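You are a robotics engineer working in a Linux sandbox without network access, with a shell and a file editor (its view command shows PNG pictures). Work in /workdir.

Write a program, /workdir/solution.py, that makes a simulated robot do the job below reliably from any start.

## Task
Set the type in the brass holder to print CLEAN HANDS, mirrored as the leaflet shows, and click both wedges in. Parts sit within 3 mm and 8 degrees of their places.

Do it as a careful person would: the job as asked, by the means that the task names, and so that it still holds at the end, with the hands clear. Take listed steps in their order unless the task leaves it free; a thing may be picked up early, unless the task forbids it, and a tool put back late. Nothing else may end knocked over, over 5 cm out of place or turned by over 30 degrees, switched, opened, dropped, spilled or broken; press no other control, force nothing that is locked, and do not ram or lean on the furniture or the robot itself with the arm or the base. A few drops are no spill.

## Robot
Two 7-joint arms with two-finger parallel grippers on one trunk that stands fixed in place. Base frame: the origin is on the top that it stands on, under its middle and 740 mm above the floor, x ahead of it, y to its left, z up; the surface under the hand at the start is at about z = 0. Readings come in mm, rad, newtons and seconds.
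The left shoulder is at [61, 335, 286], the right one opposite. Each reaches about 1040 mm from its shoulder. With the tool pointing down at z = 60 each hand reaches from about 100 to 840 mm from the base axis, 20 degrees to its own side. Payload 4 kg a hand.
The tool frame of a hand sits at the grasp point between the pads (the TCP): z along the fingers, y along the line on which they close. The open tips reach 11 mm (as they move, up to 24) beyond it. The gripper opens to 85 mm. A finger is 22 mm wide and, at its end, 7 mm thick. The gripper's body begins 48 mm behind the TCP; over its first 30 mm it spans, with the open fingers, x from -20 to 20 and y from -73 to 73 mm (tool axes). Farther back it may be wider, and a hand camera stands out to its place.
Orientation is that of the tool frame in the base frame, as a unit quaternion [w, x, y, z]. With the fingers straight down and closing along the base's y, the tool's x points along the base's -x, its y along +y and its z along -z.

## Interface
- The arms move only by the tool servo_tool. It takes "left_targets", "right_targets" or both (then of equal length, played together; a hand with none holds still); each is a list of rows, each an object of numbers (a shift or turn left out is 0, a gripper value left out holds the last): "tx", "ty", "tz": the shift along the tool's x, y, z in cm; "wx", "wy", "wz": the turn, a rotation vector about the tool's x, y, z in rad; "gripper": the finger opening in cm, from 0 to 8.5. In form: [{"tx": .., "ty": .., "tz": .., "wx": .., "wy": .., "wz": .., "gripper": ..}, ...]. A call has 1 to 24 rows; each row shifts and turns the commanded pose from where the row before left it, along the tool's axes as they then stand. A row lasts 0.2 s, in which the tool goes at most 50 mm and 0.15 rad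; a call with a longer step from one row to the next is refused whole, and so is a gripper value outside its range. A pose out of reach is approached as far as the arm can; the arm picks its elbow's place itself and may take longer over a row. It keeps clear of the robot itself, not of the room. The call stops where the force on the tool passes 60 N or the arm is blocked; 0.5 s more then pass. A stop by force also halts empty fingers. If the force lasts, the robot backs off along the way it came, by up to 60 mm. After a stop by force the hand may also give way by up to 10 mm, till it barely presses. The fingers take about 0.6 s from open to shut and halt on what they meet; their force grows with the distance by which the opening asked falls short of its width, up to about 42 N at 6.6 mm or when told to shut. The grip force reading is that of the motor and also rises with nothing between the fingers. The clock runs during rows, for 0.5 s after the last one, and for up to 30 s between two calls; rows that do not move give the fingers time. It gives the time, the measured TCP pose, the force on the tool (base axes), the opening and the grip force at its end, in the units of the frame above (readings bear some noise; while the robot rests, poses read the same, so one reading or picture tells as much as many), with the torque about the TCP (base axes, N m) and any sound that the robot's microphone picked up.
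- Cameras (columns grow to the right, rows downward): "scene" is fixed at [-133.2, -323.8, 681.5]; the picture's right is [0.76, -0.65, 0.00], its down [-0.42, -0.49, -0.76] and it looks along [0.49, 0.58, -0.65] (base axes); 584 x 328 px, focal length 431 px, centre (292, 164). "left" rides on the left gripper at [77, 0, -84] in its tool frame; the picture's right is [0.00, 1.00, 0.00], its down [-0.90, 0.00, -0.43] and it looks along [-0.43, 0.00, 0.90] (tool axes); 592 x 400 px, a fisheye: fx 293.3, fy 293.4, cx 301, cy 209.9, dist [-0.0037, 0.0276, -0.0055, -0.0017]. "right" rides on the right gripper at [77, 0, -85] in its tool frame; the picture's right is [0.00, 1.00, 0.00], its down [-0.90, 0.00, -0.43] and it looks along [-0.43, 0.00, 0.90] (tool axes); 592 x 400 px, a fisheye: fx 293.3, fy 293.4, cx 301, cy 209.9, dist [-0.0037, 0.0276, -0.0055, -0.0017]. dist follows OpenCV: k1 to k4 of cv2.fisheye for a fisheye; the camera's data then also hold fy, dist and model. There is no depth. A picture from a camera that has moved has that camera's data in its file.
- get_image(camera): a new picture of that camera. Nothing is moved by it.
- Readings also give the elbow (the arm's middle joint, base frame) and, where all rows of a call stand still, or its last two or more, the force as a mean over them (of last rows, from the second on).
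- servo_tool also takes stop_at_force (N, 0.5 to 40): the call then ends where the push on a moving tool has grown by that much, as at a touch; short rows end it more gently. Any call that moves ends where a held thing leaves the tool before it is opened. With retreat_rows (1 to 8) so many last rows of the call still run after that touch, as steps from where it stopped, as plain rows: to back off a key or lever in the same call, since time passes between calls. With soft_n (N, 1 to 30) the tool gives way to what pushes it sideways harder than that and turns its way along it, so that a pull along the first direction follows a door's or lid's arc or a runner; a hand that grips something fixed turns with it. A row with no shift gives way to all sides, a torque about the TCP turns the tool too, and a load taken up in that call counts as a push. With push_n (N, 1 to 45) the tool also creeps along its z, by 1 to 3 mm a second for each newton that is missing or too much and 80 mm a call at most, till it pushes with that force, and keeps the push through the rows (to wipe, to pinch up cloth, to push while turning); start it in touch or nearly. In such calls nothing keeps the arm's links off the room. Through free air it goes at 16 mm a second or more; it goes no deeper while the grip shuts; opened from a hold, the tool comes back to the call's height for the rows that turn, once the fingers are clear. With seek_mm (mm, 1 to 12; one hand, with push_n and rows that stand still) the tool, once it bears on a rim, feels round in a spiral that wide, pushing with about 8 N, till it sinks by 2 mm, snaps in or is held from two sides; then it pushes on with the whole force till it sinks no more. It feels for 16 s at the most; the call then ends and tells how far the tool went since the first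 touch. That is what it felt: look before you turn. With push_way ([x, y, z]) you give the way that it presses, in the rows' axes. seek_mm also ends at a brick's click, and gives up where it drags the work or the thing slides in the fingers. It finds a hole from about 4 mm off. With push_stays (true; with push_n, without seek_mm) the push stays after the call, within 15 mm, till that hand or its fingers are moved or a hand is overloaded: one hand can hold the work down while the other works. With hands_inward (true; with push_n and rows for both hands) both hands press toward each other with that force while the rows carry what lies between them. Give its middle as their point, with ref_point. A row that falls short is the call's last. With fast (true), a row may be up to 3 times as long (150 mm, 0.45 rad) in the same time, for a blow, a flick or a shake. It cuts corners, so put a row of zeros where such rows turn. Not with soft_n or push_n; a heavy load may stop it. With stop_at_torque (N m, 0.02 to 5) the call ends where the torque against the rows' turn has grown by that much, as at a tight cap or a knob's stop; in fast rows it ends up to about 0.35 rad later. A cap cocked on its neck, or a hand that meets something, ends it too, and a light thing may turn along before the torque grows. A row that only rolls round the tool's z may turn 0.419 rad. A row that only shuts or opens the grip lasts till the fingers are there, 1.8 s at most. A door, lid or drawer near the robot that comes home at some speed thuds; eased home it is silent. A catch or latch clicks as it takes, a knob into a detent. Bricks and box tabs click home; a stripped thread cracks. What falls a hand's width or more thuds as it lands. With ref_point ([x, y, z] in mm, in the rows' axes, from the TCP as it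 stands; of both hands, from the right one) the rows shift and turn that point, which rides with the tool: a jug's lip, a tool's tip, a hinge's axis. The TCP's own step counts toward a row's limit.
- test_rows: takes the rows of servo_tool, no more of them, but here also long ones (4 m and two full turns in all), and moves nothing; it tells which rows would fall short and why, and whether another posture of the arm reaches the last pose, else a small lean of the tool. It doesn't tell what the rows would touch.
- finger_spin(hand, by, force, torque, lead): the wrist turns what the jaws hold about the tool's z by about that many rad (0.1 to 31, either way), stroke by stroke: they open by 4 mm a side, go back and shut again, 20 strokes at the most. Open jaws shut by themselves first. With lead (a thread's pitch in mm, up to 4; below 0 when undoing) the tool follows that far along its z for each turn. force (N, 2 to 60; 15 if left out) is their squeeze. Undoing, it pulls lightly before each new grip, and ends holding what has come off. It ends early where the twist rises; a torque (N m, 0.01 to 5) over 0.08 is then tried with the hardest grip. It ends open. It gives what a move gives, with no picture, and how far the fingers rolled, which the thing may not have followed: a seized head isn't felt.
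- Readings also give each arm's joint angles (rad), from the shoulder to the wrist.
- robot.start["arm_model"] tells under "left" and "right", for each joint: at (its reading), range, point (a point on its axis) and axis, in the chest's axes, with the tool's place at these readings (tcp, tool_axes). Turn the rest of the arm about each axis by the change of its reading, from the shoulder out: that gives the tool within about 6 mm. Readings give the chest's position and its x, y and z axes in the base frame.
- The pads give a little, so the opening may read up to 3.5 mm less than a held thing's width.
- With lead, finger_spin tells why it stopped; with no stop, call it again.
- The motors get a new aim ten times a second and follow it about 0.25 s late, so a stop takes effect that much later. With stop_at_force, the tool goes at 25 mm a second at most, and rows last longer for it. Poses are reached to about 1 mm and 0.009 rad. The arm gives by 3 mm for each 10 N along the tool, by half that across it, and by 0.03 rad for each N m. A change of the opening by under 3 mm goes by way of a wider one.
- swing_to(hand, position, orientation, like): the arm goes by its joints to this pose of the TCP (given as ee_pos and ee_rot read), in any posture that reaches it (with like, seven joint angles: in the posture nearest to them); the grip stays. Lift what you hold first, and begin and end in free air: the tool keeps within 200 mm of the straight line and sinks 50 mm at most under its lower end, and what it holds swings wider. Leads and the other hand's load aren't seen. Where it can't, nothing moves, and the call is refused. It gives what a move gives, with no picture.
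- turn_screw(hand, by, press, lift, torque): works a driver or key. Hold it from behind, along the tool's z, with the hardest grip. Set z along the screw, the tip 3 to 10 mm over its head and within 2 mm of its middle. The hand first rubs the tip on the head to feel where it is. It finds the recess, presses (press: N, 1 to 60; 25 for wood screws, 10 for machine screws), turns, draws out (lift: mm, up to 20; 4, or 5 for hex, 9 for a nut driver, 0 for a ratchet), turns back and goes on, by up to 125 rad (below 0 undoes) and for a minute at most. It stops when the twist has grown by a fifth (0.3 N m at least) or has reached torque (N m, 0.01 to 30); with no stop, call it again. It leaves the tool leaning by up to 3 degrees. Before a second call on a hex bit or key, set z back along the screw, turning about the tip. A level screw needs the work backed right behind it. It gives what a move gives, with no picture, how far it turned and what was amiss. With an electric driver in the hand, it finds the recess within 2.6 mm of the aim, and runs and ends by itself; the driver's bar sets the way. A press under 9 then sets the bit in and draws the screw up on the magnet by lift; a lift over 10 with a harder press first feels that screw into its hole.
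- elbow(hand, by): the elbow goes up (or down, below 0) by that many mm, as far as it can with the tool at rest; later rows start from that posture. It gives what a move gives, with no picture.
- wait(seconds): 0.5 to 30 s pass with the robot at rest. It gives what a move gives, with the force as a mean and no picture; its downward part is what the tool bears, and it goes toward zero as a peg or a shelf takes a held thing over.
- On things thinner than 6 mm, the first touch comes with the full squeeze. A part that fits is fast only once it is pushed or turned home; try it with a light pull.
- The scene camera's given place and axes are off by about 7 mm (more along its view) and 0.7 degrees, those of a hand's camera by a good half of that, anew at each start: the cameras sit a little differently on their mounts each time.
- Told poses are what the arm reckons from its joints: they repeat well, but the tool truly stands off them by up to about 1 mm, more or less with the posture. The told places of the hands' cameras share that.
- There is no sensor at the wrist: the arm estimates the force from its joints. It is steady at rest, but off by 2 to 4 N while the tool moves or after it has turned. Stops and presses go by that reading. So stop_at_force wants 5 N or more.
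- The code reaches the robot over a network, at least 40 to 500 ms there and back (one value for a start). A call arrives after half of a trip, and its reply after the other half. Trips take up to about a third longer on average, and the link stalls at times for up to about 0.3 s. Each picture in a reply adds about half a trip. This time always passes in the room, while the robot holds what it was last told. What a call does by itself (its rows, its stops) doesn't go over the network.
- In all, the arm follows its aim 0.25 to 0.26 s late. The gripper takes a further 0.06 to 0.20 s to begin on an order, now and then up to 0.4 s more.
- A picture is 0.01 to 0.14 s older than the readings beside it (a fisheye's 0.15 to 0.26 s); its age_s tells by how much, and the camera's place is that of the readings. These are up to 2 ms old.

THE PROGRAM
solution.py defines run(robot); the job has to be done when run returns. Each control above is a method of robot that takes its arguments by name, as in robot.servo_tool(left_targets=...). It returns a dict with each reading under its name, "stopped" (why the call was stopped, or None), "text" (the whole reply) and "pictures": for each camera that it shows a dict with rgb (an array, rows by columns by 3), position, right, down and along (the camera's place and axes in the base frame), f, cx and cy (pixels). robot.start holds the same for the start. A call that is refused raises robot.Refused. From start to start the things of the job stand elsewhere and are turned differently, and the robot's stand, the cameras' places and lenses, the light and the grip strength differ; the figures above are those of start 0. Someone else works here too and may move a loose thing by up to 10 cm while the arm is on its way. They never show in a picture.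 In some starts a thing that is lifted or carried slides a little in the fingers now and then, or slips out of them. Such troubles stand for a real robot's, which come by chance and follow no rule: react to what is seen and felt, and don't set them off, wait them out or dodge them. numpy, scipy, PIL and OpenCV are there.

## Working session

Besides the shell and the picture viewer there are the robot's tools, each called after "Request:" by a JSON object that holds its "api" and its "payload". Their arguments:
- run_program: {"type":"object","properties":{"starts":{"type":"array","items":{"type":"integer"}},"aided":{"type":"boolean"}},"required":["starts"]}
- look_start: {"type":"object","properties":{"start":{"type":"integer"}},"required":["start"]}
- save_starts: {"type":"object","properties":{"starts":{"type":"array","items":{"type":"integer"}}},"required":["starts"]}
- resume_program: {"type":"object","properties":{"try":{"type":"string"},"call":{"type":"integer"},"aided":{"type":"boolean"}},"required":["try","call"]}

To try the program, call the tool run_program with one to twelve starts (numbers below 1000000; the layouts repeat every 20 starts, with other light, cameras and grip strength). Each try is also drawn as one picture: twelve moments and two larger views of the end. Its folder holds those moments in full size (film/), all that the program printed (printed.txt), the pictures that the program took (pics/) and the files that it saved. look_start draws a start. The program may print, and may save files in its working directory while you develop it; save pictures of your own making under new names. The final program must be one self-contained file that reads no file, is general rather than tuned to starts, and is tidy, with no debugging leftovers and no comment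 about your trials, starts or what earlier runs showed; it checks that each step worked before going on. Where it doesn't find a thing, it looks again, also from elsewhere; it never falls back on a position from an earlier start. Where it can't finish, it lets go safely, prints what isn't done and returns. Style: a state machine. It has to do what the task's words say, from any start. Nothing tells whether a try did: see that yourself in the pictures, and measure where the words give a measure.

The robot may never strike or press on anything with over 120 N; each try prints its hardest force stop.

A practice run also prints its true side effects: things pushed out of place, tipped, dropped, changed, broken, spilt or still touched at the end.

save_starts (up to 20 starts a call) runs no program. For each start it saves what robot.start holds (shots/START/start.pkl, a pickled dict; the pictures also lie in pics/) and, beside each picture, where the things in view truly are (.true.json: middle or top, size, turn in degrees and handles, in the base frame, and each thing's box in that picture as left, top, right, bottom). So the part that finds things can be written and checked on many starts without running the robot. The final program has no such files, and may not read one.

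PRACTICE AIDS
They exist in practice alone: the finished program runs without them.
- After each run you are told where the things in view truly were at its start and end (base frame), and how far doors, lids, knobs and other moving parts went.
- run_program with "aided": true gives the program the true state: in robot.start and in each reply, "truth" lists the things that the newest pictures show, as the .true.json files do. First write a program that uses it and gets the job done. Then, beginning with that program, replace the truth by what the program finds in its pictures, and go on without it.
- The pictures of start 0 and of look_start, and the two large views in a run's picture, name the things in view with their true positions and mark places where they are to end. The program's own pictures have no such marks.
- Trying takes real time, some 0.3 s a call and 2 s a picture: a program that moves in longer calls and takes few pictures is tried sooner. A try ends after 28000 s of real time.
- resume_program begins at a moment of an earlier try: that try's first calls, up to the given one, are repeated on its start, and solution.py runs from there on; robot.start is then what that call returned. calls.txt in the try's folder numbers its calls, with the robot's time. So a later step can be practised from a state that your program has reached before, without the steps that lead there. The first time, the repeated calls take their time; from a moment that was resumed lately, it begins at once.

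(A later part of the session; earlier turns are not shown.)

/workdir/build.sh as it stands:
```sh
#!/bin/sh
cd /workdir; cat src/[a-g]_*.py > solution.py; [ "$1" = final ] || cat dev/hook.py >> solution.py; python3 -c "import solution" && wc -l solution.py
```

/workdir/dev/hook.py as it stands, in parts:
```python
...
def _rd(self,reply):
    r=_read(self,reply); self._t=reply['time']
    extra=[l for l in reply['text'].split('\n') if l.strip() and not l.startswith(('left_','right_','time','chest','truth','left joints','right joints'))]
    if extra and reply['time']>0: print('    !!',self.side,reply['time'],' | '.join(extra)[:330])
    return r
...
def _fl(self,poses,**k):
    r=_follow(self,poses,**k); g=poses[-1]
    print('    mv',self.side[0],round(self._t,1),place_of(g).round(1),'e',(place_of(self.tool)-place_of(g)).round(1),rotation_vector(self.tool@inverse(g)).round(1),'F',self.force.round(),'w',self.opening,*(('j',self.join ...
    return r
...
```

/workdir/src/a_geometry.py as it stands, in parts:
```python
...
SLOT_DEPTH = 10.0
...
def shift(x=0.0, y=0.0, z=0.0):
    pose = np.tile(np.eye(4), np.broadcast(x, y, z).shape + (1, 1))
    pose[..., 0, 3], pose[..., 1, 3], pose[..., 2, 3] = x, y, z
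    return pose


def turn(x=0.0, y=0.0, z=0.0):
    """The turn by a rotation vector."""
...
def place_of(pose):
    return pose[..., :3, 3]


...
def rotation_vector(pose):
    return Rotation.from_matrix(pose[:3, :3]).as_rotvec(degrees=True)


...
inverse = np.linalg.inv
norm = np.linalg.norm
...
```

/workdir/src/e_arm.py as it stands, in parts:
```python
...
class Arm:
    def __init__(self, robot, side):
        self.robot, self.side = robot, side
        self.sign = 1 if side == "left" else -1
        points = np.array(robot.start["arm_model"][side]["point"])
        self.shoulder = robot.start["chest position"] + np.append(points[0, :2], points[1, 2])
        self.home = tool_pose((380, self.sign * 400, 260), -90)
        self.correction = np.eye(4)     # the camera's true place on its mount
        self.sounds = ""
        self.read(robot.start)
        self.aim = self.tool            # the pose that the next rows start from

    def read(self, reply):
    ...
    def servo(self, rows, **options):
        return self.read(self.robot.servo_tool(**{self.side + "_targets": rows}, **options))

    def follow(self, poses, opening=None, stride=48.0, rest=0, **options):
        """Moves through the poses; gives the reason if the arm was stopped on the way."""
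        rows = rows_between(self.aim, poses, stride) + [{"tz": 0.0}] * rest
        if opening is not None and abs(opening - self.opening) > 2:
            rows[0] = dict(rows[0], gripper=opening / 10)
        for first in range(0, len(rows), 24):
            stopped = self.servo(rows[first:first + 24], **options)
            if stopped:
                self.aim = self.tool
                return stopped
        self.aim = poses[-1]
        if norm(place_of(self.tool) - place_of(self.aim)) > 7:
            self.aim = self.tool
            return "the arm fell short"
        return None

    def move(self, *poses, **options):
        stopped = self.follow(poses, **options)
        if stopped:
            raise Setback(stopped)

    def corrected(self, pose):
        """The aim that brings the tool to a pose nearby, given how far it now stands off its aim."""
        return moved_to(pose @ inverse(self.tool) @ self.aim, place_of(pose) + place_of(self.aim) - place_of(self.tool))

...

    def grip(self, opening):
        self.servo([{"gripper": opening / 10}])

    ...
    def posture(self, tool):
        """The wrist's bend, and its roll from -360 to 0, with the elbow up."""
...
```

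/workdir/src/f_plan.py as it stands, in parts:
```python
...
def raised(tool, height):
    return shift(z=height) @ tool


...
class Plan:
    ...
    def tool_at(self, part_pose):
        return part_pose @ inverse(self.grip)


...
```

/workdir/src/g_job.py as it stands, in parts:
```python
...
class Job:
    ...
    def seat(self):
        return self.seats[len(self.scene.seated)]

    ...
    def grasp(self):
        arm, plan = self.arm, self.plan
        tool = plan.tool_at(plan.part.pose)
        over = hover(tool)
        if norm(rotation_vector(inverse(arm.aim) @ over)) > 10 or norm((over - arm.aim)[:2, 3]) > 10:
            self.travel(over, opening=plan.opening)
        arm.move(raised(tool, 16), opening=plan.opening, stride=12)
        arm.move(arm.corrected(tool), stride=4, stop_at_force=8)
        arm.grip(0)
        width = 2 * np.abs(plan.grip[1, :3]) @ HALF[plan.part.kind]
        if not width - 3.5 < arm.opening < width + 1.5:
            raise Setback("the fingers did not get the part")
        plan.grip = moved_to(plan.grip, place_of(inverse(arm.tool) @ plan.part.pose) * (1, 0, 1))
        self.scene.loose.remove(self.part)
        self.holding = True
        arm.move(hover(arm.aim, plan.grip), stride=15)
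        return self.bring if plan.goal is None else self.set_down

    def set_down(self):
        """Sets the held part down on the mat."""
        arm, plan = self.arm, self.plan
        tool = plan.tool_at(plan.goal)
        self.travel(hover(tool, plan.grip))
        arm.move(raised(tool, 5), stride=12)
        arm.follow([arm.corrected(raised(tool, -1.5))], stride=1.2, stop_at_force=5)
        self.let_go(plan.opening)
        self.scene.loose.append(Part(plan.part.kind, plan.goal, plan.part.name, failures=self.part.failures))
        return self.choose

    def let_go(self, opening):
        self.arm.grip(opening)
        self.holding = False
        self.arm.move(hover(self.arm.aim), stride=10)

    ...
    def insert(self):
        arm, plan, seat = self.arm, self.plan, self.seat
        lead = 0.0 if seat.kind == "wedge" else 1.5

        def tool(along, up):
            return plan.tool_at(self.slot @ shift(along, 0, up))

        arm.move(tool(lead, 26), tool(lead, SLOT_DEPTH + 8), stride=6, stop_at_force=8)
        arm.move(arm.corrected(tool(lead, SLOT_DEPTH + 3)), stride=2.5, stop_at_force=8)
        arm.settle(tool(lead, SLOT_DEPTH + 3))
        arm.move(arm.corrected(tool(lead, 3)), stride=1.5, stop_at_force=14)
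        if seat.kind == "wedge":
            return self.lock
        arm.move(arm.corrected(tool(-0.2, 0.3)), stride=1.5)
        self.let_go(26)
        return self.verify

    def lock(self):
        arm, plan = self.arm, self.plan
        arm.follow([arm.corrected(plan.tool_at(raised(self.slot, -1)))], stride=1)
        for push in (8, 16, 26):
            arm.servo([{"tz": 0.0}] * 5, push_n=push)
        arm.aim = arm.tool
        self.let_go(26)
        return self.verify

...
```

```bash
cd /workdir; cut -c1-230 runs/008_start1/printed.txt | sed -n '44,140p'
```

```text
    pic 19 left survey
    cpu 13.3
    mat [360.   35.5   6.    0.    0.   90. ] [397. 168.] holder [304.5  33.7  22.    0.    0.  -89.8] [array([ 4.4,  1. ,  6.7,  0. , -0.1,  0. ]), array([ 2.1,  4.5,  1.9,  0.4,  0.5, -0.1])]
    loose [('Y', [398, -95, 18], 0.89), ('S', [365, 42, 18], 0.83), ('A', [438, 219, 18], 0.88), ('E', [259, 159, 18], 0.9), ('N', [295, 166, 18], 0.91), ('N', [225, -3, 18], 0.79), ('L', [415, 265, 18], 0.87), ('T', [342, 164, 18
STATE choose call 67 t 86 0 None
STATE approach call 67 t 86 0 ('heart', [251.0, 234.0, 18.0])
    mv l 101.8 [380. 400. 260.] e [ 0.1  0.9 -0.1] [-0.2 -0.2  0.4] F [ 4. -3. -2.] w 85.1 j [-42   8 -32 109   4  65 -83] [  64. -102.]
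    mv r 106.3 [247.  234.4  76.9] e [-0.   0.6  1.2] [ 0.1 -0.   0.3] F [0. 1. 0.] w 31.1 j [ 69  51  -5  70   5  59 100] [ 59. -77.]
    pic 20 right approach
    part heart [252.4 233.9  18.    0.    0.  176.1] 0.88
      truth heart [251.0, 234.0, 18.0] 175.0 0 est-true [ 1.4 -0.1  0. ]
STATE grasp call 73 t 106 0 ('heart', [252.0, 234.0, 18.0])
    mv r 107.8 [248.  234.2  58.9] e [0.1 0.6 1.5] [ 0.1 -0.   0.1] F [-1.  0.  1.] w 31.1
    mv r 109.6 [247.9 233.6  41.5] e [0.4 1.  1.1] [ 0.2 -0.   0.2] F [0. 0. 1.] w 30.8
    mv r 112.0 [247.9 233.6  83.7] e [0.2 1.4 1.4] [-0.1  0.   0.1] F [0. 0. 0.] w 17.9
STATE bring call 77 t 112 0 ('heart', [252.0, 234.0, 18.0])
    mv r 121.2 [324.4  76.7  83.7] e [0.6 1.1 2. ] [ 0.  -0.2  0.2] F [ 0.  1. -1.] w 17.9 j [  92   51   60   97  -49   62 -105] [  45. -327.]
    pic 21 right bring
    held d [-1.12 -0.2   0.23] [ 0.   3.7 -0.4] match 1.09 holder [304.1  34.9  22.1   0.    0.  -89.8]
      truth heart [325.0, 82.0, 61.0] -89.0 1 est-true [ 0.2  1.1 -0.2]
STATE insert call 81 t 121 0 ('heart', [252.0, 234.0, 18.0])
    mv r 123.2 [323.7  73.6  66.7] e [0.4 1.2 1.1] [ 0.  -0.   0.2] F [-2. -1.  1.] w 17.9
    mv r 124.6 [323.4  72.5  60.5] e [0.8 0.7 1.3] [ 0.  -0.   0.3] F [ 0.  0. -1.] w 17.9
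    mv r 125.5 [322.9  72.9  60.4] e [0.3 1.  1.5] [ 0.1 -0.1  0. ] F [ 1.  0. -1.] w 17.9
    mv r 126.4 [323.4  72.7  60.1] e [0.7 1.2 2. ] [ 0.1 -0.2  0.1] F [ 1. -0. -1.] w 17.9
    mv r 127.4 [323.   72.4  59.7] e [0.1 1.8 1.3] [ 0.2 -0.2  0.3] F [ 0.  0. -1.] w 17.9
    mv r 128.3 [323.7  71.9  60.3] e [0.4 1.1 2. ] [ 0.3 -0.3 -0. ] F [ 1.  0. -1.] w 17.9
    mv r 129.2 [323.3  72.5  59.7] e [-0.   0.7  1.4] [-0.2 -0.3  0.1] F [ 1. -0. -1.] w 17.9
    mv r 130.2 [323.7  73.   60.3] e [0.8 0.5 1.5] [-0.2 -0.3  0.2] F [ 1. -0. -1.] w 17.9
    mv r 132.3 [323.   73.1  50.1] e [0.9 0.7 2.5] [-0.2 -0.   0.2] F [2. 1. 0.] w 17.9
    mv r 133.6 [322.8  74.7  46.5] e [1.  0.1 2.5] [-0.2 -0.   0.1] F [ 2. -1.  2.] w 17.9
    mv r 136.3 [322.8  74.7  71.6] e [0.  1.1 2.1] [-0.  -0.2  0. ] F [1. 0. 0.] w 26.0
STATE verify call 93 t 136 0 ('heart', [252.0, 234.0, 18.0])
    mv r 137.6 [323.   99.6  81.3] e [0.5 0.2 2.3] [-0.1 -0.1  0. ] F [-1.  0. -0.] w 26.0
    pic 22 right verify
heart True heart 0.95 [-0.  -0.3  0. ]
STATE choose call 96 t 138 1 ('heart', [252.0, 234.0, 18.0])
STATE approach call 96 t 138 1 ('N', [295.0, 166.0, 18.0])
    mv r 141.2 [298.7 163.7  76.9] e [0.1 1.1 2.7] [ 0.1 -0.1  0.2] F [-1. -0. -0.] w 30.8 j [ 89  52  46  83 -40  62 -63] [  52. -272.]
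    pic 23 right approach
    part N [293.8 167.1  18.    0.    0.  151.7] 0.78
      truth N [294.0, 166.0, 18.0] 151.0 0 est-true [-0.2  1.1  0. ]
STATE grasp call 99 t 141 1 ('N', [294.0, 167.0, 18.0])
    mv r 142.7 [297.7 165.   58.9] e [1.  0.7 2.1] [ 0.1 -0.1  0.2] F [-1.  2.  0.] w 30.8
    mv r 144.4 [296.7 164.3  40.9] e [0.4 1.4 2.1] [ 0.2 -0.3  0.3] F [ 0. -0.  0.] w 30.8
    mv r 147.1 [296.7 164.3  84.3] e [0.8 1.7 2.7] [ 0.2 -0.3 -0.2] F [ 0. -1. -1.] w 17.9
STATE bring call 103 t 147 1 ('N', [294.0, 167.0, 18.0])
    mv r 150.1 [324.5  62.6  84.3] e [0.2 0.7 2.6] [ 0.2 -0.3  0.2] F [-0.  0. -2.] w 17.9 j [  92   50   61  100  -50   61 -103] [  44. -326.]
    pic 24 right bring
    held d [-1.14 -0.4   0.26] [ 0.   0.7 -0.3] match 1.07 holder [304.3  34.5  21.1   0.    0.  -89.9]
      truth N [325.0, 66.0, 62.0] 90.0 1 est-true [ 0.2  2.  -0.6]
STATE insert call 106 t 150 1 ('N', [294.0, 167.0, 18.0])
    mv r 152.0 [323.9  59.2  66.6] e [0.5 0.8 2.3] [-0.1 -0.4 -0. ] F [ 1. -1.  1.] w 17.9
    mv r 153.4 [323.3  58.5  59.4] e [-0.1  0.7  2.1] [-0.2 -0.2 -0.1] F [-0.  1. -0.] w 17.9
    mv r 154.3 [324.   58.5  59.5] e [0.8 1.2 2.5] [ 0.3  0.  -0.1] F [-0.  0. -0.] w 17.9
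    mv r 155.2 [323.1  58.   59.1] e [0.7 0.2 2.8] [ 0.1  0.2 -0.2] F [-0.  0. -0.] w 17.9
    mv r 156.2 [323.1  59.1  58.8] e [0.6 0.5 2.3] [ 0.1 -0.1 -0.2] F [-1. -1. -1.] w 17.9
    mv r 157.1 [323.3  58.7  59.4] e [0.4 1.  2.6] [-0.  -0.   0.3] F [-1. -1. -1.] w 17.9
    mv r 158.0 [323.5  58.3  59. ] e [0.5 0.4 1.8] [-0.2  0.2  0.2] F [-1. -1. -1.] w 17.9
    mv r 158.9 [323.3  58.8  59.8] e [0.6 0.9 2.5] [-0.2 -0.2  0.3] F [-1. -1. -1.] w 17.9
    mv r 161.2 [323.3  58.3  49.1] e [0.7 0.5 2.8] [0.2 0.1 0.2] F [-0.  1.  0.] w 17.9
    mv r 162.6 [323.2  60.5  46.2] e [0.6 0.7 3. ] [ 0.1 -0.3  0.3] F [-0.  0.  1.] w 17.9
    mv r 165.0 [323.2  60.5  71. ] e [0.6 0.2 2.8] [ 0.1 -0.3  0.3] F [ 0.  1. -0.] w 26.0
STATE verify call 118 t 165 1 ('N', [294.0, 167.0, 18.0])
    mv r 166.3 [323.3  85.5  79.3] e [0.3 0.7 2.4] [-0.1 -0.3  0.3] F [1. 1. 0.] w 25.5
    pic 25 right verify
N True N 0.94 [ 0.7  0.1 -0. ]
STATE choose call 121 t 166 2 ('N', [294.0, 167.0, 18.0])
STATE approach call 121 t 166 2 ('A', [438.0, 219.0, 18.0])
    mv r 174.3 [ 380. -400.  260.] e [ 1.1 -0.1  2.6] [ 0.  -0.3  0.1] F [1. 0. 2.] w 25.5 j [ 33   7  51 111  -6  65 110] [ 65. -78.]
    mv l 176.7 [439.3 222.8  76.9] e [1.9 0.1 0.5] [-0.3 -0.4  0.3] F [ 6. -5. -1.] w 30.8 j [  -5   35  -28  114   26   37 -114] [ 34. -91.]
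    pic 26 left approach
    part A [437.3 217.1  18.    0.    0.   73.8] 0.94
      truth A [437.0, 218.0, 18.0] 74.0 0 est-true [ 0.3 -0.9  0. ]
STATE grasp call 127 t 177 2 ('A', [437.0, 217.0, 18.0])
    mv l 178.3 [438.5 221.4  58.9] e [ 1.4 -0.1  0.4] [-0.3 -0.2  0.2] F [ 4. -4. -1.] w 30.8
    mv l 180.0 [437.1 221.4  42.6] e [ 1.6 -0.4  0.4] [-0.5 -0.4  0.4] F [ 2. -0. -0.] w 30.8
    mv l 182.8 [437.1 221.4  84.1] e [ 1.8 -0.3  0.7] [-0.1 -0.5  0.5] F [ 1. -0. -0.] w 17.9
STATE bring call 131 t 183 2 ('A', [437.0, 217.0, 18.0])
    mv l 188.4 [324.6  45.5  84. ] e [ 2.3 -1.6  0.6] [-0.3 -0.2  0.3] F [ 3.  1. -0.] w 17.9 j [  5  51 -67 114  58  58 -12] [  35. -223.]
    pic 27 left bring
    held d [ 0.32 -0.36 -0.12] [ 0.1  0.1 -0.5] match 1.15 holder [304.4  33.6  22.1   0.    0.  -89.8]
      truth A [327.0, 47.0, 60.0] -89.0 0 est-true [ 0.3  0.7 -0.3]
STATE insert call 134 t 188 2 ('A', [437.0, 217.0, 18.0])
    mv l 190.4 [324.   43.3  67. ] e [ 2.8 -0.8  0.2] [-0.4 -0.2  0.3] F [-3. -0.  0.] w 17.9
    mv l 191.7 [321.2  44.   61.7] e [ 2.9 -1.3  0.9] [-0.3 -0.4  0.6] F [ 0. -2. -2.] w 17.9
    mv l 192.7 [321.1  44.6  61.1] e [ 3.2 -0.8  0.7] [-0.2 -0.1  0.4] F [ 1. -2. -2.] w 17.9
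    mv l 193.6 [320.8  44.   61.3] e [ 3.  -1.3  0.9] [-0.1 -0.2 -0. ] F [ 0. -0. -3.] w 17.9
    mv l 194.5 [321.1  44.6  61. ] e [ 2.8 -0.6  0.6] [ 0.1 -0.4  0.2] F [ 2. -0. -2.] w 17.9
    mv l 195.5 [321.2  43.9  61.4] e [ 3.  -1.1  0.9] [-0.3 -0.1  0.5] F [ 2.  0. -2.] w 17.9
    mv l 196.4 [321.   44.3  61.1] e [ 3.  -0.7  1.1] [-0.2 -0.2  0.1] F [ 2. -0. -1.] w 17.9
    mv l 197.3 [321.   44.   60.9] e [ 2.9 -0.7  1.2] [-0.1 -0.4  0.3] F [ 1. -2. -0.] w 17.9
    mv l 199.4 [321.1  43.9  50.7] e [ 2.8 -0.3  1.3] [-0.5  0.   0.5] F [ 2.  1. -0.] w 17.9
    mv l 200.9 [321.2  45.3  48. ] e [ 2.5 -1.2  1.3] [-0.4 -0.2  0.1] F [1. 0. 1.] w 17.9
    mv l 204.2 [321.2  45.3  71.1] e [ 2.4 -0.5  1. ] [-0.4 -0.2  0.1] F [-0.  3.  1.] w 26.0
STATE verify call 146 t 204 2 ('A', [437.0, 217.0, 18.0])
    mv l 205.5 [321.6  70.3  79.3] e [ 1.6 -1.2  0.6] [-0.5 -0.2  0.1] F [-2.  0. -0.] w 26.0
```

```bash
cd /workdir; python3 - <<'EOF'
p='src/e_arm.py'; s=open(p).read()
a=s.index('        self.aim = poses[-1]\n'); b=s.index('    def move(')
s=s[:a]+'''        goal, short = poses[-1], len(poses) < 3 and norm(place_of(poses[-1]) - place_of(self.aim)) < 45
        missed = place_of(self.tool) - place_of(goal)
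        # The arm's sag stays much the same over a short move, while its scatter is new each time.
        halfway = goal @ turn(*rotation_vector(inverse(goal) @ self.tool) / 2)
        self.aim = shift(*missed / 2) @ halfway if short and norm(missed) < 3 else self.tool
        return "the arm fell short" if norm(missed) > 7 else None

'''+s[b:]
a=s.index('    def corrected('); b=s.index('    def grip(')
s=s[:a]+s[b:]
s=s.replace("        self.aim = self.tool            # the pose that the next rows start from","        self.aim = self.tool            # the pose that the next rows start from, as best known")
open(p,'w').write(s)
p='src/g_job.py'; s=open(p).read()
s=s.replace("arm.move(arm.corrected(tool), stride=4","arm.move(tool, stride=4")
s=s.replace("[arm.corrected(raised(tool, -1.5))]","[raised(tool, -1.5)]")
s=s.replace("lead = 0.0 if seat.kind == \"wedge\" else 1.5","lead = 0.0 if seat.kind == \"wedge\" else 4.0")
a=s.index('        arm.move(tool(lead, 26)'); b=s.index('        self.let_go(26)')
s=s[:a]+'''        arm.move(tool(lead, 28), stride=6)
        arm.move(tool(lead, SLOT_DEPTH + 3), stride=4, stop_at_force=8)
        arm.move(tool(lead, 2), stride=1.5, stop_at_force=14)
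        if seat.kind == "wedge":
            return self.lock
        arm.move(tool(-1.0, 1.0), stride=1.5)
'''+s[b:]
s=s.replace("[arm.corrected(plan.tool_at(raised(self.slot, -1)))]","[plan.tool_at(raised(self.slot, -1))]")
s=s.replace("            arm.servo([{\"tz\": 0.0}] * 5, push_n=push)","            arm.servo([{\"tz\": 0.0}] * 5, push_n=push); print('push',push,place_of(arm.tool),arm.force)")
open(p,'w').write(s)
p='dev/hook.py'; s=open(p).read()
s=s.replace("self._t=reply['time']","self._t=reply['time']; self._el=np.round(reply[self.side+'_elbow']).astype(int)")
s=s.replace("np.round(self.posture(self.tool)))","np.round(self.posture(self.tool)),'el',self._el)")
open(p,'w').write(s)
EOF
./build.sh
```

```text
1366 solution.py
```

Request:
{"api": "run_program", "payload": {"starts": [1], "aided": true}}

```text
start 1: the program ran to its end; ended at 313 s after 223 calls; force stops 0; side effects: none; picture: runs/009_start1/film.png
truly, at the start (base frame, mm): heart type block middle [473.0, 35.0, 18.0], turned 10.0 degrees; letter n type block middle [225.0, -3.0, 18.0], turned -171.0 degrees; letter a type block middle [437.0, 218.0, 18.0], turned 74.0 degrees; letter e type block middle [258.0, 159.0, 18.0], turned -70.0 degrees; letter l type block middle [414.0, 265.0, 18.0], turned 170.0 degrees; letter c type block middle [211.0, 250.0, 18.0], turned 27.0 degrees; letter s type block middle [365.0, 42.0, 18.0], turned 178.0 degrees; letter d type block middle [498.0, 88.0, 18.0], turned -57.0 degrees; letter n type block middle [294.0, 166.0, 18.0], turned 151.0 degrees; letter a type block middle [423.0, -63.0, 18.0], turned -48.0 degrees; letter h type block middle [431.0, -205.0, 18.0], turned 130.0 degrees; heart type block middle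 [251.0, 234.0, 18.0], turned 175.0 degrees; locking wedge middle [477.0, 134.0, 16.0], turned 58.0 degrees; locking wedge middle [217.0, 182.0, 16.0], turned 84.0 degrees; letter y type block middle [398.0, -96.0, 18.0], turned -87.0 degrees; letter t type block middle [341.0, 164.0, 18.0], turned -90.0 degrees
truly, at the end (base frame, mm): heart type block middle [473.0, 35.0, 18.0], turned 10.0 degrees; letter n type block middle [225.0, -3.0, 18.0], turned -171.0 degrees; letter a type block middle [324.0, 49.0, 24.0], turned -90.0 degrees; letter e type block middle [324.0, 33.0, 24.0], turned -90.0 degrees; letter l type block middle [324.0, 17.0, 24.0], turned -90.0 degrees; letter c type block middle [324.0, 1.0, 24.0], turned -90.0 degrees; letter s type block middle [365.0, 42.0, 18.0], turned 178.0 degrees; letter d type block middle [498.0, 88.0, 18.0], turned -57.0 degrees; letter n type block middle [324.0, 65.0, 24.0], turned 90.0 degrees; letter a type block middle [423.0, -63.0, 18.0], turned -48.0 degrees; letter h type block middle [431.0, -205.0, 18.0], turned 130.0 degrees; heart type block middle [324.0, 81.0, 24.0], turned -90.0 degrees; locking wedge middle [324.0, -14.0, 22.0], turned 91.0 degrees; locking wedge middle [217.0, 182.0, 16.0], turned 84.0 degrees; brass type holder middle [304.0, 34.0, 14.0], turned -90.0 degrees; green work mat middle [359.0, 34.0, 3.0], turned -90.0 degrees
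 [-0.  0.  0.] w 17.9
    mv r 281.2 [324.1  -7.7  51.9] e [ 0.1 -0.4  0. ] [0.3 0.1 0.2] F [ 1. -0.  1.] w 17.9
    mv r 282.8 [324.1  -2.7  50.9] e [-0.3 -1.   0.1] [-0.2 -0.2 -0.2] F [ 1. -3.  0.] w 17.9
    mv r 285.4 [324.   -3.2  71.1] e [-0.5  0.8  0.2] [-0.1 -0.1 -0.1] F [ 1.  0. -2.] w 26.0
STATE verify call 201 t 285 5 ('C', [212.0, 249.0, 18.0])
    mv r 286.7 [323.6 -27.8  79. ] e [-0.3  0.2 -0.2] [ 0.  -0.1 -0.1] F [ 0.  1. -1.] w 26.0
    pic 40 right verify
C True C 0.92 [ 1.8 -0.2  0. ]
STATE choose call 204 t 287 6 ('C', [212.0, 249.0, 18.0])
STATE approach call 204 t 287 6 ('wedge', [478.0, 133.0, 16.0])
    mv r 289.4 [474.1 127.9  76.9] e [ 0.6  0.5 -0.4] [ 0.  -0.   0.2] F [ 1. -1. -1.] w 30.8 j [ 65  58  40  65 -36  69  28] [  62. -174.] el [217  -7 505]
    pic 41 right approach
    part wedge [ 476.7  134.4   16.    -0.    -0.  -121.5] 0.87
      truth wedge [477.0, 134.0, 16.0] 58.0 0 est-true [-0.3  0.4  0. ]
STATE grasp call 207 t 289 6 ('wedge', [477.0, 134.0, 16.0])
    mv r 291.0 [473.3 129.   58.4] e [-0.4  0.2  0.3] [ 0.1 -0.1  0.1] F [ 1. -1.  0.] w 30.8
    mv r 292.7 [473.3 129.   42.4] e [-0.5  0.2  0.2] [ 0.2 -0.   0. ] F [ 0.  0. -0.] w 30.8
    mv r 295.4 [473.1 129.1  85.8] e [-0.4 -0.7 -0.1] [ 0.1 -0.   0. ] F [-0.  1. -1.] w 17.9
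STATE bring call 211 t 295 6 ('wedge', [477.0, 134.0, 16.0])
    mv r 297.5 [323.9 -19.1  85.8] e [-1.3  0.8  0.2] [-0.2  0.3 -0.1] F [ 1.  1. -1.] w 17.9 j [ 73  34  34 112 -28  42  67] [  38. -140.] el [ 135 -102  632]
    pic 42 right bring
    held d [-0.58  0.47  0.08] [ 0.  -0.3  0.6] match 0.84 holder [305.1  35.   22.1  -0.   -0.  -90.3]
      truth wedge [323.0, -12.0, 60.0] 90.0 3 est-true [-0.  -0.7 -0.9]
STATE insert call 214 t 298 6 ('wedge', [477.0, 134.0, 16.0])
    mv r 299.1 [324.4 -18.9  77. ] e [ 0.9 -0.5  0.4] [ 0.2 -0.2 -0.4] F [ 0. -0. -0.] w 17.9
    mv r 300.6 [324.4 -18.9  62. ] e [ 0.8 -0.4 -0.3] [ 0.  -0.2  0.2] F [ 0. -1.  1.] w 17.9
    mv r 302.9 [324.4 -18.9  51. ] e [-0.1 -0.4 -0.3] [-0.  -0.2  0.2] F [-0. -1. -0.] w 17.9
STATE lock call 217 t 303 6 ('wedge', [477.0, 134.0, 16.0])
    !! right 304.2 heard: snap
    mv r 304.2 [324.4 -18.9  48. ] e [ 0.1 -0.3  1.4] [-0.  -0.2  0.2] F [-1. -2.  2.] w 17.9
push 8 [324.4 -20.   48.6] [-1.4 -3.4  7.1]
push 16 [324.5 -20.2  48.3] [-2.8 -5.5 16.8]
push 26 [324.6 -19.8  47.7] [-4.3 -7.6 24.7]
    mv r 312.6 [324.6 -19.8  71.1] e [ -0.2   2.2 -11.2] [ 0.2 -0.1 -0. ] F [-1.  2. -1.] w 26.0
Setback: the arm fell short
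```

```bash
cd /workdir; cut -c1-200 runs/009_start1/printed.txt | grep -v "STATE\|pic " | sed -n '24,140p'
```

```text
    mat [360.   35.5   6.    0.    0.   90. ] [397. 168.] holder [304.5  33.7  22.   -0.   -0.  -90.2] [array([ 4.5,  0.7,  6.5, -0.1, -0.3,  0.3]), array([1.7, 4.3, 2.1, 0.4, 0.5, 0.4])]
    loose [('Y', [398, -95, 18], 0.87), ('S', [366, 42, 18], 0.86), ('A', [438, 218, 18], 0.89), ('E', [259, 159, 18], 0.86), ('N', [295, 166, 18], 0.9), ('N', [225, -2, 18], 0.86), ('L', [415, 265, 1
    mv l 99.9 [380. 400. 260.] e [ 0.8  0.5 -2.1] [-0.5 -0.2  0.2] F [ 5. -3. -2.] w 85.1 j [-40   8 -30 109   4  64 -82] [  64. -103.] el [ 98 370 703]
    mv r 104.3 [246.9 234.2  76.9] e [-1.5 -0.  -0.9] [-0.1  0.3  0. ] F [-0.  0.  1.] w 31.1 j [ 69  51  -5  70   4  58 100] [ 59. -78.] el [182 -26 550]
    part heart [252.1 233.2  18.    0.    0.  173.7] 0.93
      truth heart [251.0, 234.0, 18.0] 175.0 0 est-true [ 1.1 -0.8  0. ]
    mv r 105.9 [247.7 233.6  58.9] e [ 0.4 -0.5 -0.7] [ 0.1 -0.2  0.1] F [-1.  0.  1.] w 31.1
    mv r 107.4 [247.7 233.6  42.9] e [-0.   0.1 -0. ] [ 0.1 -0.2 -0.1] F [ 1. -0.  0.] w 31.1
    mv r 109.9 [247.7 233.7  83.6] e [-0.2  0.5 -0. ] [ 0.1 -0.  -0. ] F [ 1. -0. -0.] w 17.9
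    mv r 119.1 [324.6  76.3  83.6] e [-0.   0.1  0.7] [-0.   0.   0.3] F [-1. -0. -1.] w 17.9 j [  92   51   61   98  -50   62 -105] [  45. -327.] el [ 58   3 544]
    held d [-0.8  -0.9   0.36] [-0.   2.1 -0.5] match 1.11 holder [304.5  34.7  21.9  -0.   -0.  -90.3]
      truth heart [325.0, 80.0, 60.0] -89.0 0 est-true [ 0.5  1.6 -0.7]
    mv r 120.7 [323.8  71.6  76.6] e [ 0.8 -0.5 -0.1] [-0.1  0.1 -0.1] F [-0. -0. -1.] w 17.9
    mv r 122.2 [323.8  71.6  61.6] e [-0.2 -0.3 -0.8] [-0.3  0.1 -0. ] F [-1. -0.  1.] w 17.9
    mv r 124.5 [323.8  71.6  50.6] e [-0.3  0.3  1. ] [-0.1  0.1 -0.2] F [ 0.  0. -1.] w 17.9
    mv r 126.1 [323.8  76.6  49.6] e [-0.5 -1.2 -0.3] [ 0.2 -0.4 -0.1] F [ 0. -2. -1.] w 17.9
    mv r 128.8 [323.6  76.   71.4] e [0.  0.2 1. ] [ 0.1 -0.2  0. ] F [-0.  1. -1.] w 25.5
    mv r 130.1 [323.9 101.1  80.9] e [ 0.5  0.5 -0.3] [-0.1 -0.1  0. ] F [-0. -0. -0.] w 26.0
heart True heart 0.96 [0.1 0.2 0. ]
    mv r 133.6 [298.4 163.6  76.9] e [ 0.2  0.4 -0.4] [ 0.1  0.2 -0.1] F [-2.  0. -1.] w 30.8 j [ 89  52  46  83 -40  62 -63] [  52. -273.] el [ 76   5 540]
    part N [294.6 167.1  18.    0.    0.  150.6] 0.8
      truth N [294.0, 166.0, 18.0] 151.0 0 est-true [0.6 1.1 0. ]
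    mv r 135.2 [298.5 165.   58.9] e [-0.2 -0.2  0.5] [-0.1 -0.2 -0.1] F [-2.  1. -1.] w 30.8
    mv r 136.9 [298.5 165.   42.9] e [ 0.1 -0.2  0.1] [-0.1 -0.2 -0.1] F [ 0.  0. -0.] w 30.8
    mv r 139.6 [298.5 164.9  84.6] e [0.3 0.  0.7] [ 0.1  0.2 -0.1] F [ 1. -0. -0.] w 17.9
    mv r 142.6 [324.5  61.6  84.6] e [-0.2 -0.3  0.8] [0.  0.2 0.3] F [1. 1. 0.] w 17.9 j [  92   50   61  100  -50   61 -103] [  44. -326.] el [ 60  -4 552]
    held d [-1.99 -0.86 -0.4 ] [ 0.1  1.  -0.4] match 1.07 holder [304.5  34.2  20.9  -0.   -0.  -90.2]
      truth N [324.0, 66.0, 60.0] 90.0 2 est-true [1.1 1.2 0.2]
    mv r 144.2 [323.7  55.   76. ] e [-0.   0.2 -0.3] [-0.2  0.1 -0.1] F [1. 1. 1.] w 17.9
    mv r 145.7 [323.7  55.   61. ] e [-0.4  0.  -0.5] [ 0.3 -0.4 -0.1] F [-0. -1. -0.] w 17.9
    mv r 148.0 [323.7  55.   50. ] e [-0.3  0.2  0.1] [ 0.2  0.2 -0.1] F [0. 0. 1.] w 17.9
    mv r 149.6 [323.7  60.   49. ] e [-0.1 -0.2  0.6] [-0.4  0.2 -0.1] F [ 0. -1.  1.] w 17.9
    mv r 152.0 [323.7  59.9  71.1] e [0.3 0.6 0.5] [-0.  -0.1 -0. ] F [ 1. -0. -0.] w 26.0
    mv r 153.4 [324.1  85.2  79.7] e [-0.  -0.6 -0.4] [-0.1  0.  -0. ] F [ 1.  0. -0.] w 26.0
N True N 0.94 [0.5 0.1 0. ]
    mv r 161.4 [ 380. -400.  260.] e [-0.6  0.2 -0.4] [ 0.3 -0.2 -0. ] F [1. 0. 0.] w 26.0 j [ 32   7  50 111  -6  65 111] [ 64. -77.] el [ 110 -308  703]
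    mv l 163.8 [439.4 222.2  76.9] e [-2.2 -0.8 -1.1] [ 0.1  0.2 -0.3] F [ 6. -5. -3.] w 30.8 j [  -4   35  -29  114   27   38 -115] [ 34. -90.] el [297 354 633]
    part A [437.4 217.6  18.    0.    0.   73. ] 0.91
      truth A [437.0, 218.0, 18.0] 74.0 0 est-true [ 0.4 -0.4  0. ]
    mv l 165.3 [438.7 221.8  58.9] e [0.  0.4 0.3] [ 0.   0.3 -0. ] F [ 6. -5. -2.] w 30.8
    mv l 167.0 [438.7 221.8  42.9] e [0.5 0.3 0.2] [ 0.  -0.3  0.1] F [-1. -1. -0.] w 30.8
    mv l 169.5 [438.9 222.   84.1] e [-0.1  0.4  0.6] [ 0.  -0.1  0. ] F [-1. -1. -2.] w 17.9
    mv l 175.1 [324.6  44.6  84.1] e [-0.2 -0.2  0.4] [-0.  0.  0.] F [-1. -0.  0.] w 17.9 j [  6  51 -67 114  57  58 -11] [  35. -223.] el [382 308 556]
    held d [-0.68 -0.53  0.04] [ 0.1  0.8 -0.5] match 1.14 holder [304.5  33.7  23.   -0.   -0.  -90.1]
      truth A [325.0, 50.0, 60.0] -90.0 1 est-true [-0.   0.  -0.6]
    mv l 176.8 [324.   38.8  78. ] e [-0.6  0.2 -0.4] [-0.3 -0.1  0. ] F [-1.  1. -0.] w 17.9
    mv l 178.3 [324.   38.8  63. ] e [0.2 0.3 0.1] [ 0.2 -0.1  0. ] F [-2.  1.  0.] w 17.9
    mv l 180.6 [324.   38.8  52. ] e [-0.1 -0.  -0.1] [ 0.2 -0.1  0. ] F [ 1.  1. -1.] w 17.9
    mv l 182.3 [324.   43.8  51. ] e [-0.  -0.4 -0.2] [0.  0.4 0. ] F [ 2. -1. -0.] w 17.9
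    mv l 184.8 [324.   43.6  71.2] e [0.3 0.1 0.6] [0. 0. 0.] F [ 1.  0. -0.] w 26.0
    mv l 186.1 [324.4  68.7  79.8] e [ 0.3  0.2 -0.1] [0.  0.2 0. ] F [ 2.  0. -2.] w 26.0
A True A 0.93 [0.9 0.2 0. ]
    mv l 193.4 [380. 400. 260.] e [ 0.5  0.3 -0.1] [-0.1 -0.2 -0. ] F [ 2. -1. -1.] w 26.0 j [-55  10 -48 108   8  65 -87] [  64. -103.] el [ 94 391 701]
    mv r 197.4 [260.  154.6  76.9] e [-0.  0. -3.] [-0.5  0.1 -0. ] F [1. 0. 1.] w 30.8 j [ 80  45  21  88 -19  51  58] [  49. -138.] el [116 -38 584]
    part E [257.9 158.7  18.    0.    0.  -71.2] 0.87
      truth E [258.0, 159.0, 18.0] -70.0 0 est-true [-0.1 -0.3  0. ]
    mv r 199.0 [259.3 154.5  58.9] e [ 0.5 -0.6  0.5] [-0.   0.2  0.2] F [1. 1. 0.] w 30.8
    mv r 200.7 [259.3 154.5  42.9] e [0.5 0.1 0.5] [ 0.4  0.1 -0.2] F [-1. -1.  1.] w 30.8
    mv r 203.4 [259.6 154.6  84.1] e [-0.2 -0.1  0.9] [ 0.2  0.1 -0.1] F [-0. -1.  0.] w 17.9
    mv r 205.3 [324.4  28.3  84.1] e [-0.2 -1.   0.2] [ 0. -0. -0.] F [-1. -1.  0.] w 17.9 j [ 71  36  27 105 -23  44  57] [  41. -144.] el [146 -94 623]
    held d [-0.16 -0.03  0.11] [-0.1 -0.9  0.3] match 1.06 holder [304.2  35.   22.   -0.   -0.  -90.2]
      truth E [324.0, 32.0, 60.0] -90.0 0 est-true [ 0.2 -0.4 -0.9]
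    mv r 207.0 [324.2  25.3  77.2] e [ 0.8  0.7 -0.2] [-0.1 -0.  -0.2] F [-0. -1.  0.] w 17.9
    mv r 208.5 [324.2  25.3  62.2] e [ 0.   0.3 -0.2] [0.1 0.  0.2] F [ 1. -1. -1.] w 17.9
    mv r 210.8 [324.2  25.3  51.2] e [ 0.1  0.9 -0.3] [0.1 0.  0.2] F [-1.  0.  1.] w 17.9
    mv r 212.4 [324.2  30.3  50.2] e [-0.  -1.3  0. ] [-0.5  0.  -0.2] F [ 0. -4.  1.] w 17.9
    mv r 214.8 [324.2  29.7  71.1] e [-0.2  0.4  0.1] [ 0.2  0.  -0.2] F [-1.  0. -1.] w 25.5
    mv r 216.2 [324.1   4.9  78.8] e [-0.3  0.8  0.4] [ 0.1  0.  -0.1] F [-2.  1.  0.] w 25.5
E True E 0.73 [1.3 0.1 0. ]
    mv r 219.9 [ 380. -400.  260.] e [ 0.5 -0.5  0.6] [ 0.1 -0.1 -0.1] F [-2.  2.  0.] w 25.5 j [ 27   6  45 111  -5  65 109] [ 65. -78.] el [ 109 -313  703]
    mv l 224.7 [410.4 265.4  76.9] e [-0.5  0.9  0.6] [ 0.1  0.2 -0.1] F [ 2. -2. -1.] w 30.8 j [-27  41 -55 120  50  45 -48] [  31. -180.] el [300 462 606]
    mv l 226.7 [404.7 264.6 150. ] e [-0.6  0.2 -1.4] [-0.3 -0.  -0.1] F [ 2. -2. -1.] w 30.8
    mv l 230.9 [414.7 274.6 150. ] e [ 0.7 -0.5  0.1] [-0.  -0.2  0.1] F [ 1. -1.  0.] w 30.8 j [-41  49 -83 115  54  69  25] [  44. -261.] el [292 544 565]
    part L [414.7 264.6  18.    0.    0.  169.3] 0.85
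      truth L [414.0, 265.0, 18.0] 170.0 0 est-true [ 0.7 -0.4  0. ]
    mv l 235.1 [410.3 266.1  76.9] e [-0.3  0.4  0.3] [0.4 0.2 0.1] F [ 4. -2. -1.] w 30.8 j [-28  42 -56 120  51  46 -49] [  31. -180.] el [302 467 602]
    part L [413.9 265.2  18.    0.    0.  169.1] 0.73
      truth L [414.0, 265.0, 18.0] 170.0 0 est-true [-0.1  0.2  0. ]
    mv l 236.7 [409.6 266.   58.9] e [-0.4 -0.5 -0.4] [-0.1  0.  -0.3] F [ 3. -1. -3.] w 30.8
    mv l 238.3 [409.6 266.   42.9] e [-0.2 -0.1 -0.5] [-0.1  0.1 -0.2] F [-1. -1.  5.] w 30.8
    mv l 240.7 [409.5 265.9  83.6] e [0.3 0.5 0.6] [-0.1 -0.1 -0.1] F [-1. -0. -0.] w 17.9
    mv l 244.7 [324.1  13.2  83.6] e [ 0.7 -0.2  0.2] [ 0.1 -0.2 -0. ] F [-1.  1.  3.] w 17.9 j [  32   35  -26  110   23   40 -162] [ 37. -40.] el [264 208 633]
    held d [-1.39 -0.1   1.93] [-0.1  2.2 -0.1] match 1.13 holder [304.4  33.9  22.   -0.   -0.  -90.2]
      truth L [325.0, 18.0, 59.0] -90.0 0 est-true [-0.2 -1.8 -1.7]
    mv l 246.1 [324.4  10.8  78.7] e [-0.5 -0.1  0.1] [-0.   0.   0.5] F [-1. -0.  3.] w 17.9
    mv l 247.6 [324.4  10.8  63.7] e [ 0.1  0.3 -0.7] [-0.1  0.2 -0.1] F [-1.  1. -1.] w 17.9
    mv l 249.9 [324.4  10.8  52.7] e [-0.1 -0.5  0.2] [-0.  -0.2 -0. ] F [-1.  0.  3.] w 17.9
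    mv l 251.5 [324.4  15.8  51.7] e [-0.1 -1.6  0.7] [-0.3 -0.2 -0.1] F [ 1. -2.  3.] w 17.9
    mv l 253.9 [324.4  15.   71.4] e [0.  0.8 0.3] [ 0.3 -0.2  0. ] F [ 2. -1.  1.] w 26.0
    mv l 255.3 [324.2  -9.6  80.5] e [-0.  -0.1 -0.2] [0.3 0.1 0. ] F [ 1. -0.  1.] w 26.0
L True L 0.83 [1.3 0.1 0. ]
    mv l 259.7 [380. 400. 260.] e [ 0.1 -0.7 -2.1] [-0.1  0.2 -0.2] F [ 2.  0. -1.] w 26.0 j [-22   7 -11 109   1  65 -79] [  65. -102.] el [102 353 704]
    mv r 265.5 [215.3 252.   76.9] e [-2.3  0.2 -2.2] [-0.1 -0.1 -0.1] F [ 0. -0.  1.] w 30.8 j [ 77  52   3  69  -3  60 134] [ 59. -48.] el [141  -8 544]
    part C [212.4 249.2  18.    0.    0.   26.9] 0.85
      truth C [211.0, 250.0, 18.0] 27.0 0 est-true [ 1.4 -0.8  0. ]
    mv r 267.1 [216.3 251.2  58.9] e [ 0.1 -0.4 -0.5] [-0.1 -0.1  0.3] F [ 1. -0.  1.] w 30.8
    mv r 268.6 [216.3 251.2  42.9] e [-0.1 -0.3  0.1] [ 0.1 -0.2  0.3] F [ 0.  0. -0.] w 30.8
    mv r 271.4 [216.3 251.1  84.4] e [ 0.  -0.1  0.6] [-0.1  0.4  0.1] F [-1.  1.  0.] w 17.9
    mv r 275.8 [324.1  -3.3  84.3] e [-0.3  0.1 -0. ] [ 0.  -0.   0.2] F [-3.  1. -1.] w 17.9 j [ 74  35  33 110 -28  43  65] [  38. -141.] el [135 -96 627]
    held d [0.87 0.14 0.36] [ 0.1 -0.6  0.1] match 1.09 holder [304.4  34.4  22.2  -0.   -0.  -90.2]
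      truth C [324.0, 2.0, 59.0] -90.0 1 est-true [-0.1 -0.3 -0.4]
    mv r 277.4 [324.1  -7.7  77.9] e [ 0.6  0.1 -0.2] [-0.2  0.1 -0.4] F [-4.  1. -1.] w 17.9
    mv r 278.9 [324.1  -7.7  62.9] e [ 0.2 -0.4 -0.3] [ 0.3  0.1 -0.4] F [-0.  0.  0.] w 17.9
    mv r 281.2 [324.1  -7.7  51.9] e [ 0.1 -0.4  0. ] [0.3 0.1 0.2] F [ 1. -0.  1.] w 17.9
    mv r 282.8 [324.1  -2.7  50.9] e [-0.3 -1.   0.1] [-0.2 -0.2 -0.2] F [ 1. -3.  0.] w 17.9
    mv r 285.4 [324.   -3.2  71.1] e [-0.5  0.8  0.2] [-0.1 -0.1 -0.1] F [ 1.  0. -2.] w 26.0
    mv r 286.7 [323.6 -27.8  79. ] e [-0.3  0.2 -0.2] [ 0.  -0.1 -0.1] F [ 0.  1. -1.] w 26.0
C True C 0.92 [ 1.8 -0.2  0. ]
    mv r 289.4 [474.1 127.9  76.9] e [ 0.6  0.5 -0.4] [ 0.  -0.   0.2] F [ 1. -1. -1.] w 30.8 j [ 65  58  40  65 -36  69  28] [  62. -174.] el [217  -7 505]
    part wedge [ 476.7  134.4   16.    -0.    -0.  -121.5] 0.87
      truth wedge [477.0, 134.0, 16.0] 58.0 0 est-true [-0.3  0.4  0. ]
    mv r 291.0 [473.3 129.   58.4] e [-0.4  0.2  0.3] [ 0.1 -0.1  0.1] F [ 1. -1.  0.] w 30.8
    mv r 292.7 [473.3 129.   42.4] e [-0.5  0.2  0.2] [ 0.2 -0.   0. ] F [ 0.  0. -0.] w 30.8
    mv r 295.4 [473.1 129.1  85.8] e [-0.4 -0.7 -0.1] [ 0.1 -0.   0. ] F [-0.  1. -1.] w 17.9
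    mv r 297.5 [323.9 -19.1  85.8] e [-1.3  0.8  0.2] [-0.2  0.3 -0.1] F [ 1.  1. -1.] w 17.9 j [ 73  34  34 112 -28  42  67] [  38. -140.] el [ 135 -102  632]
    held d [-0.58  0.47  0.08] [ 0.  -0.3  0.6] match 0.84 holder [305.1  35.   22.1  -0.   -0.  -90.3]
      truth wedge [323.0, -12.0, 60.0] 90.0 3 est-true [-0.  -0.7 -0.9]
```

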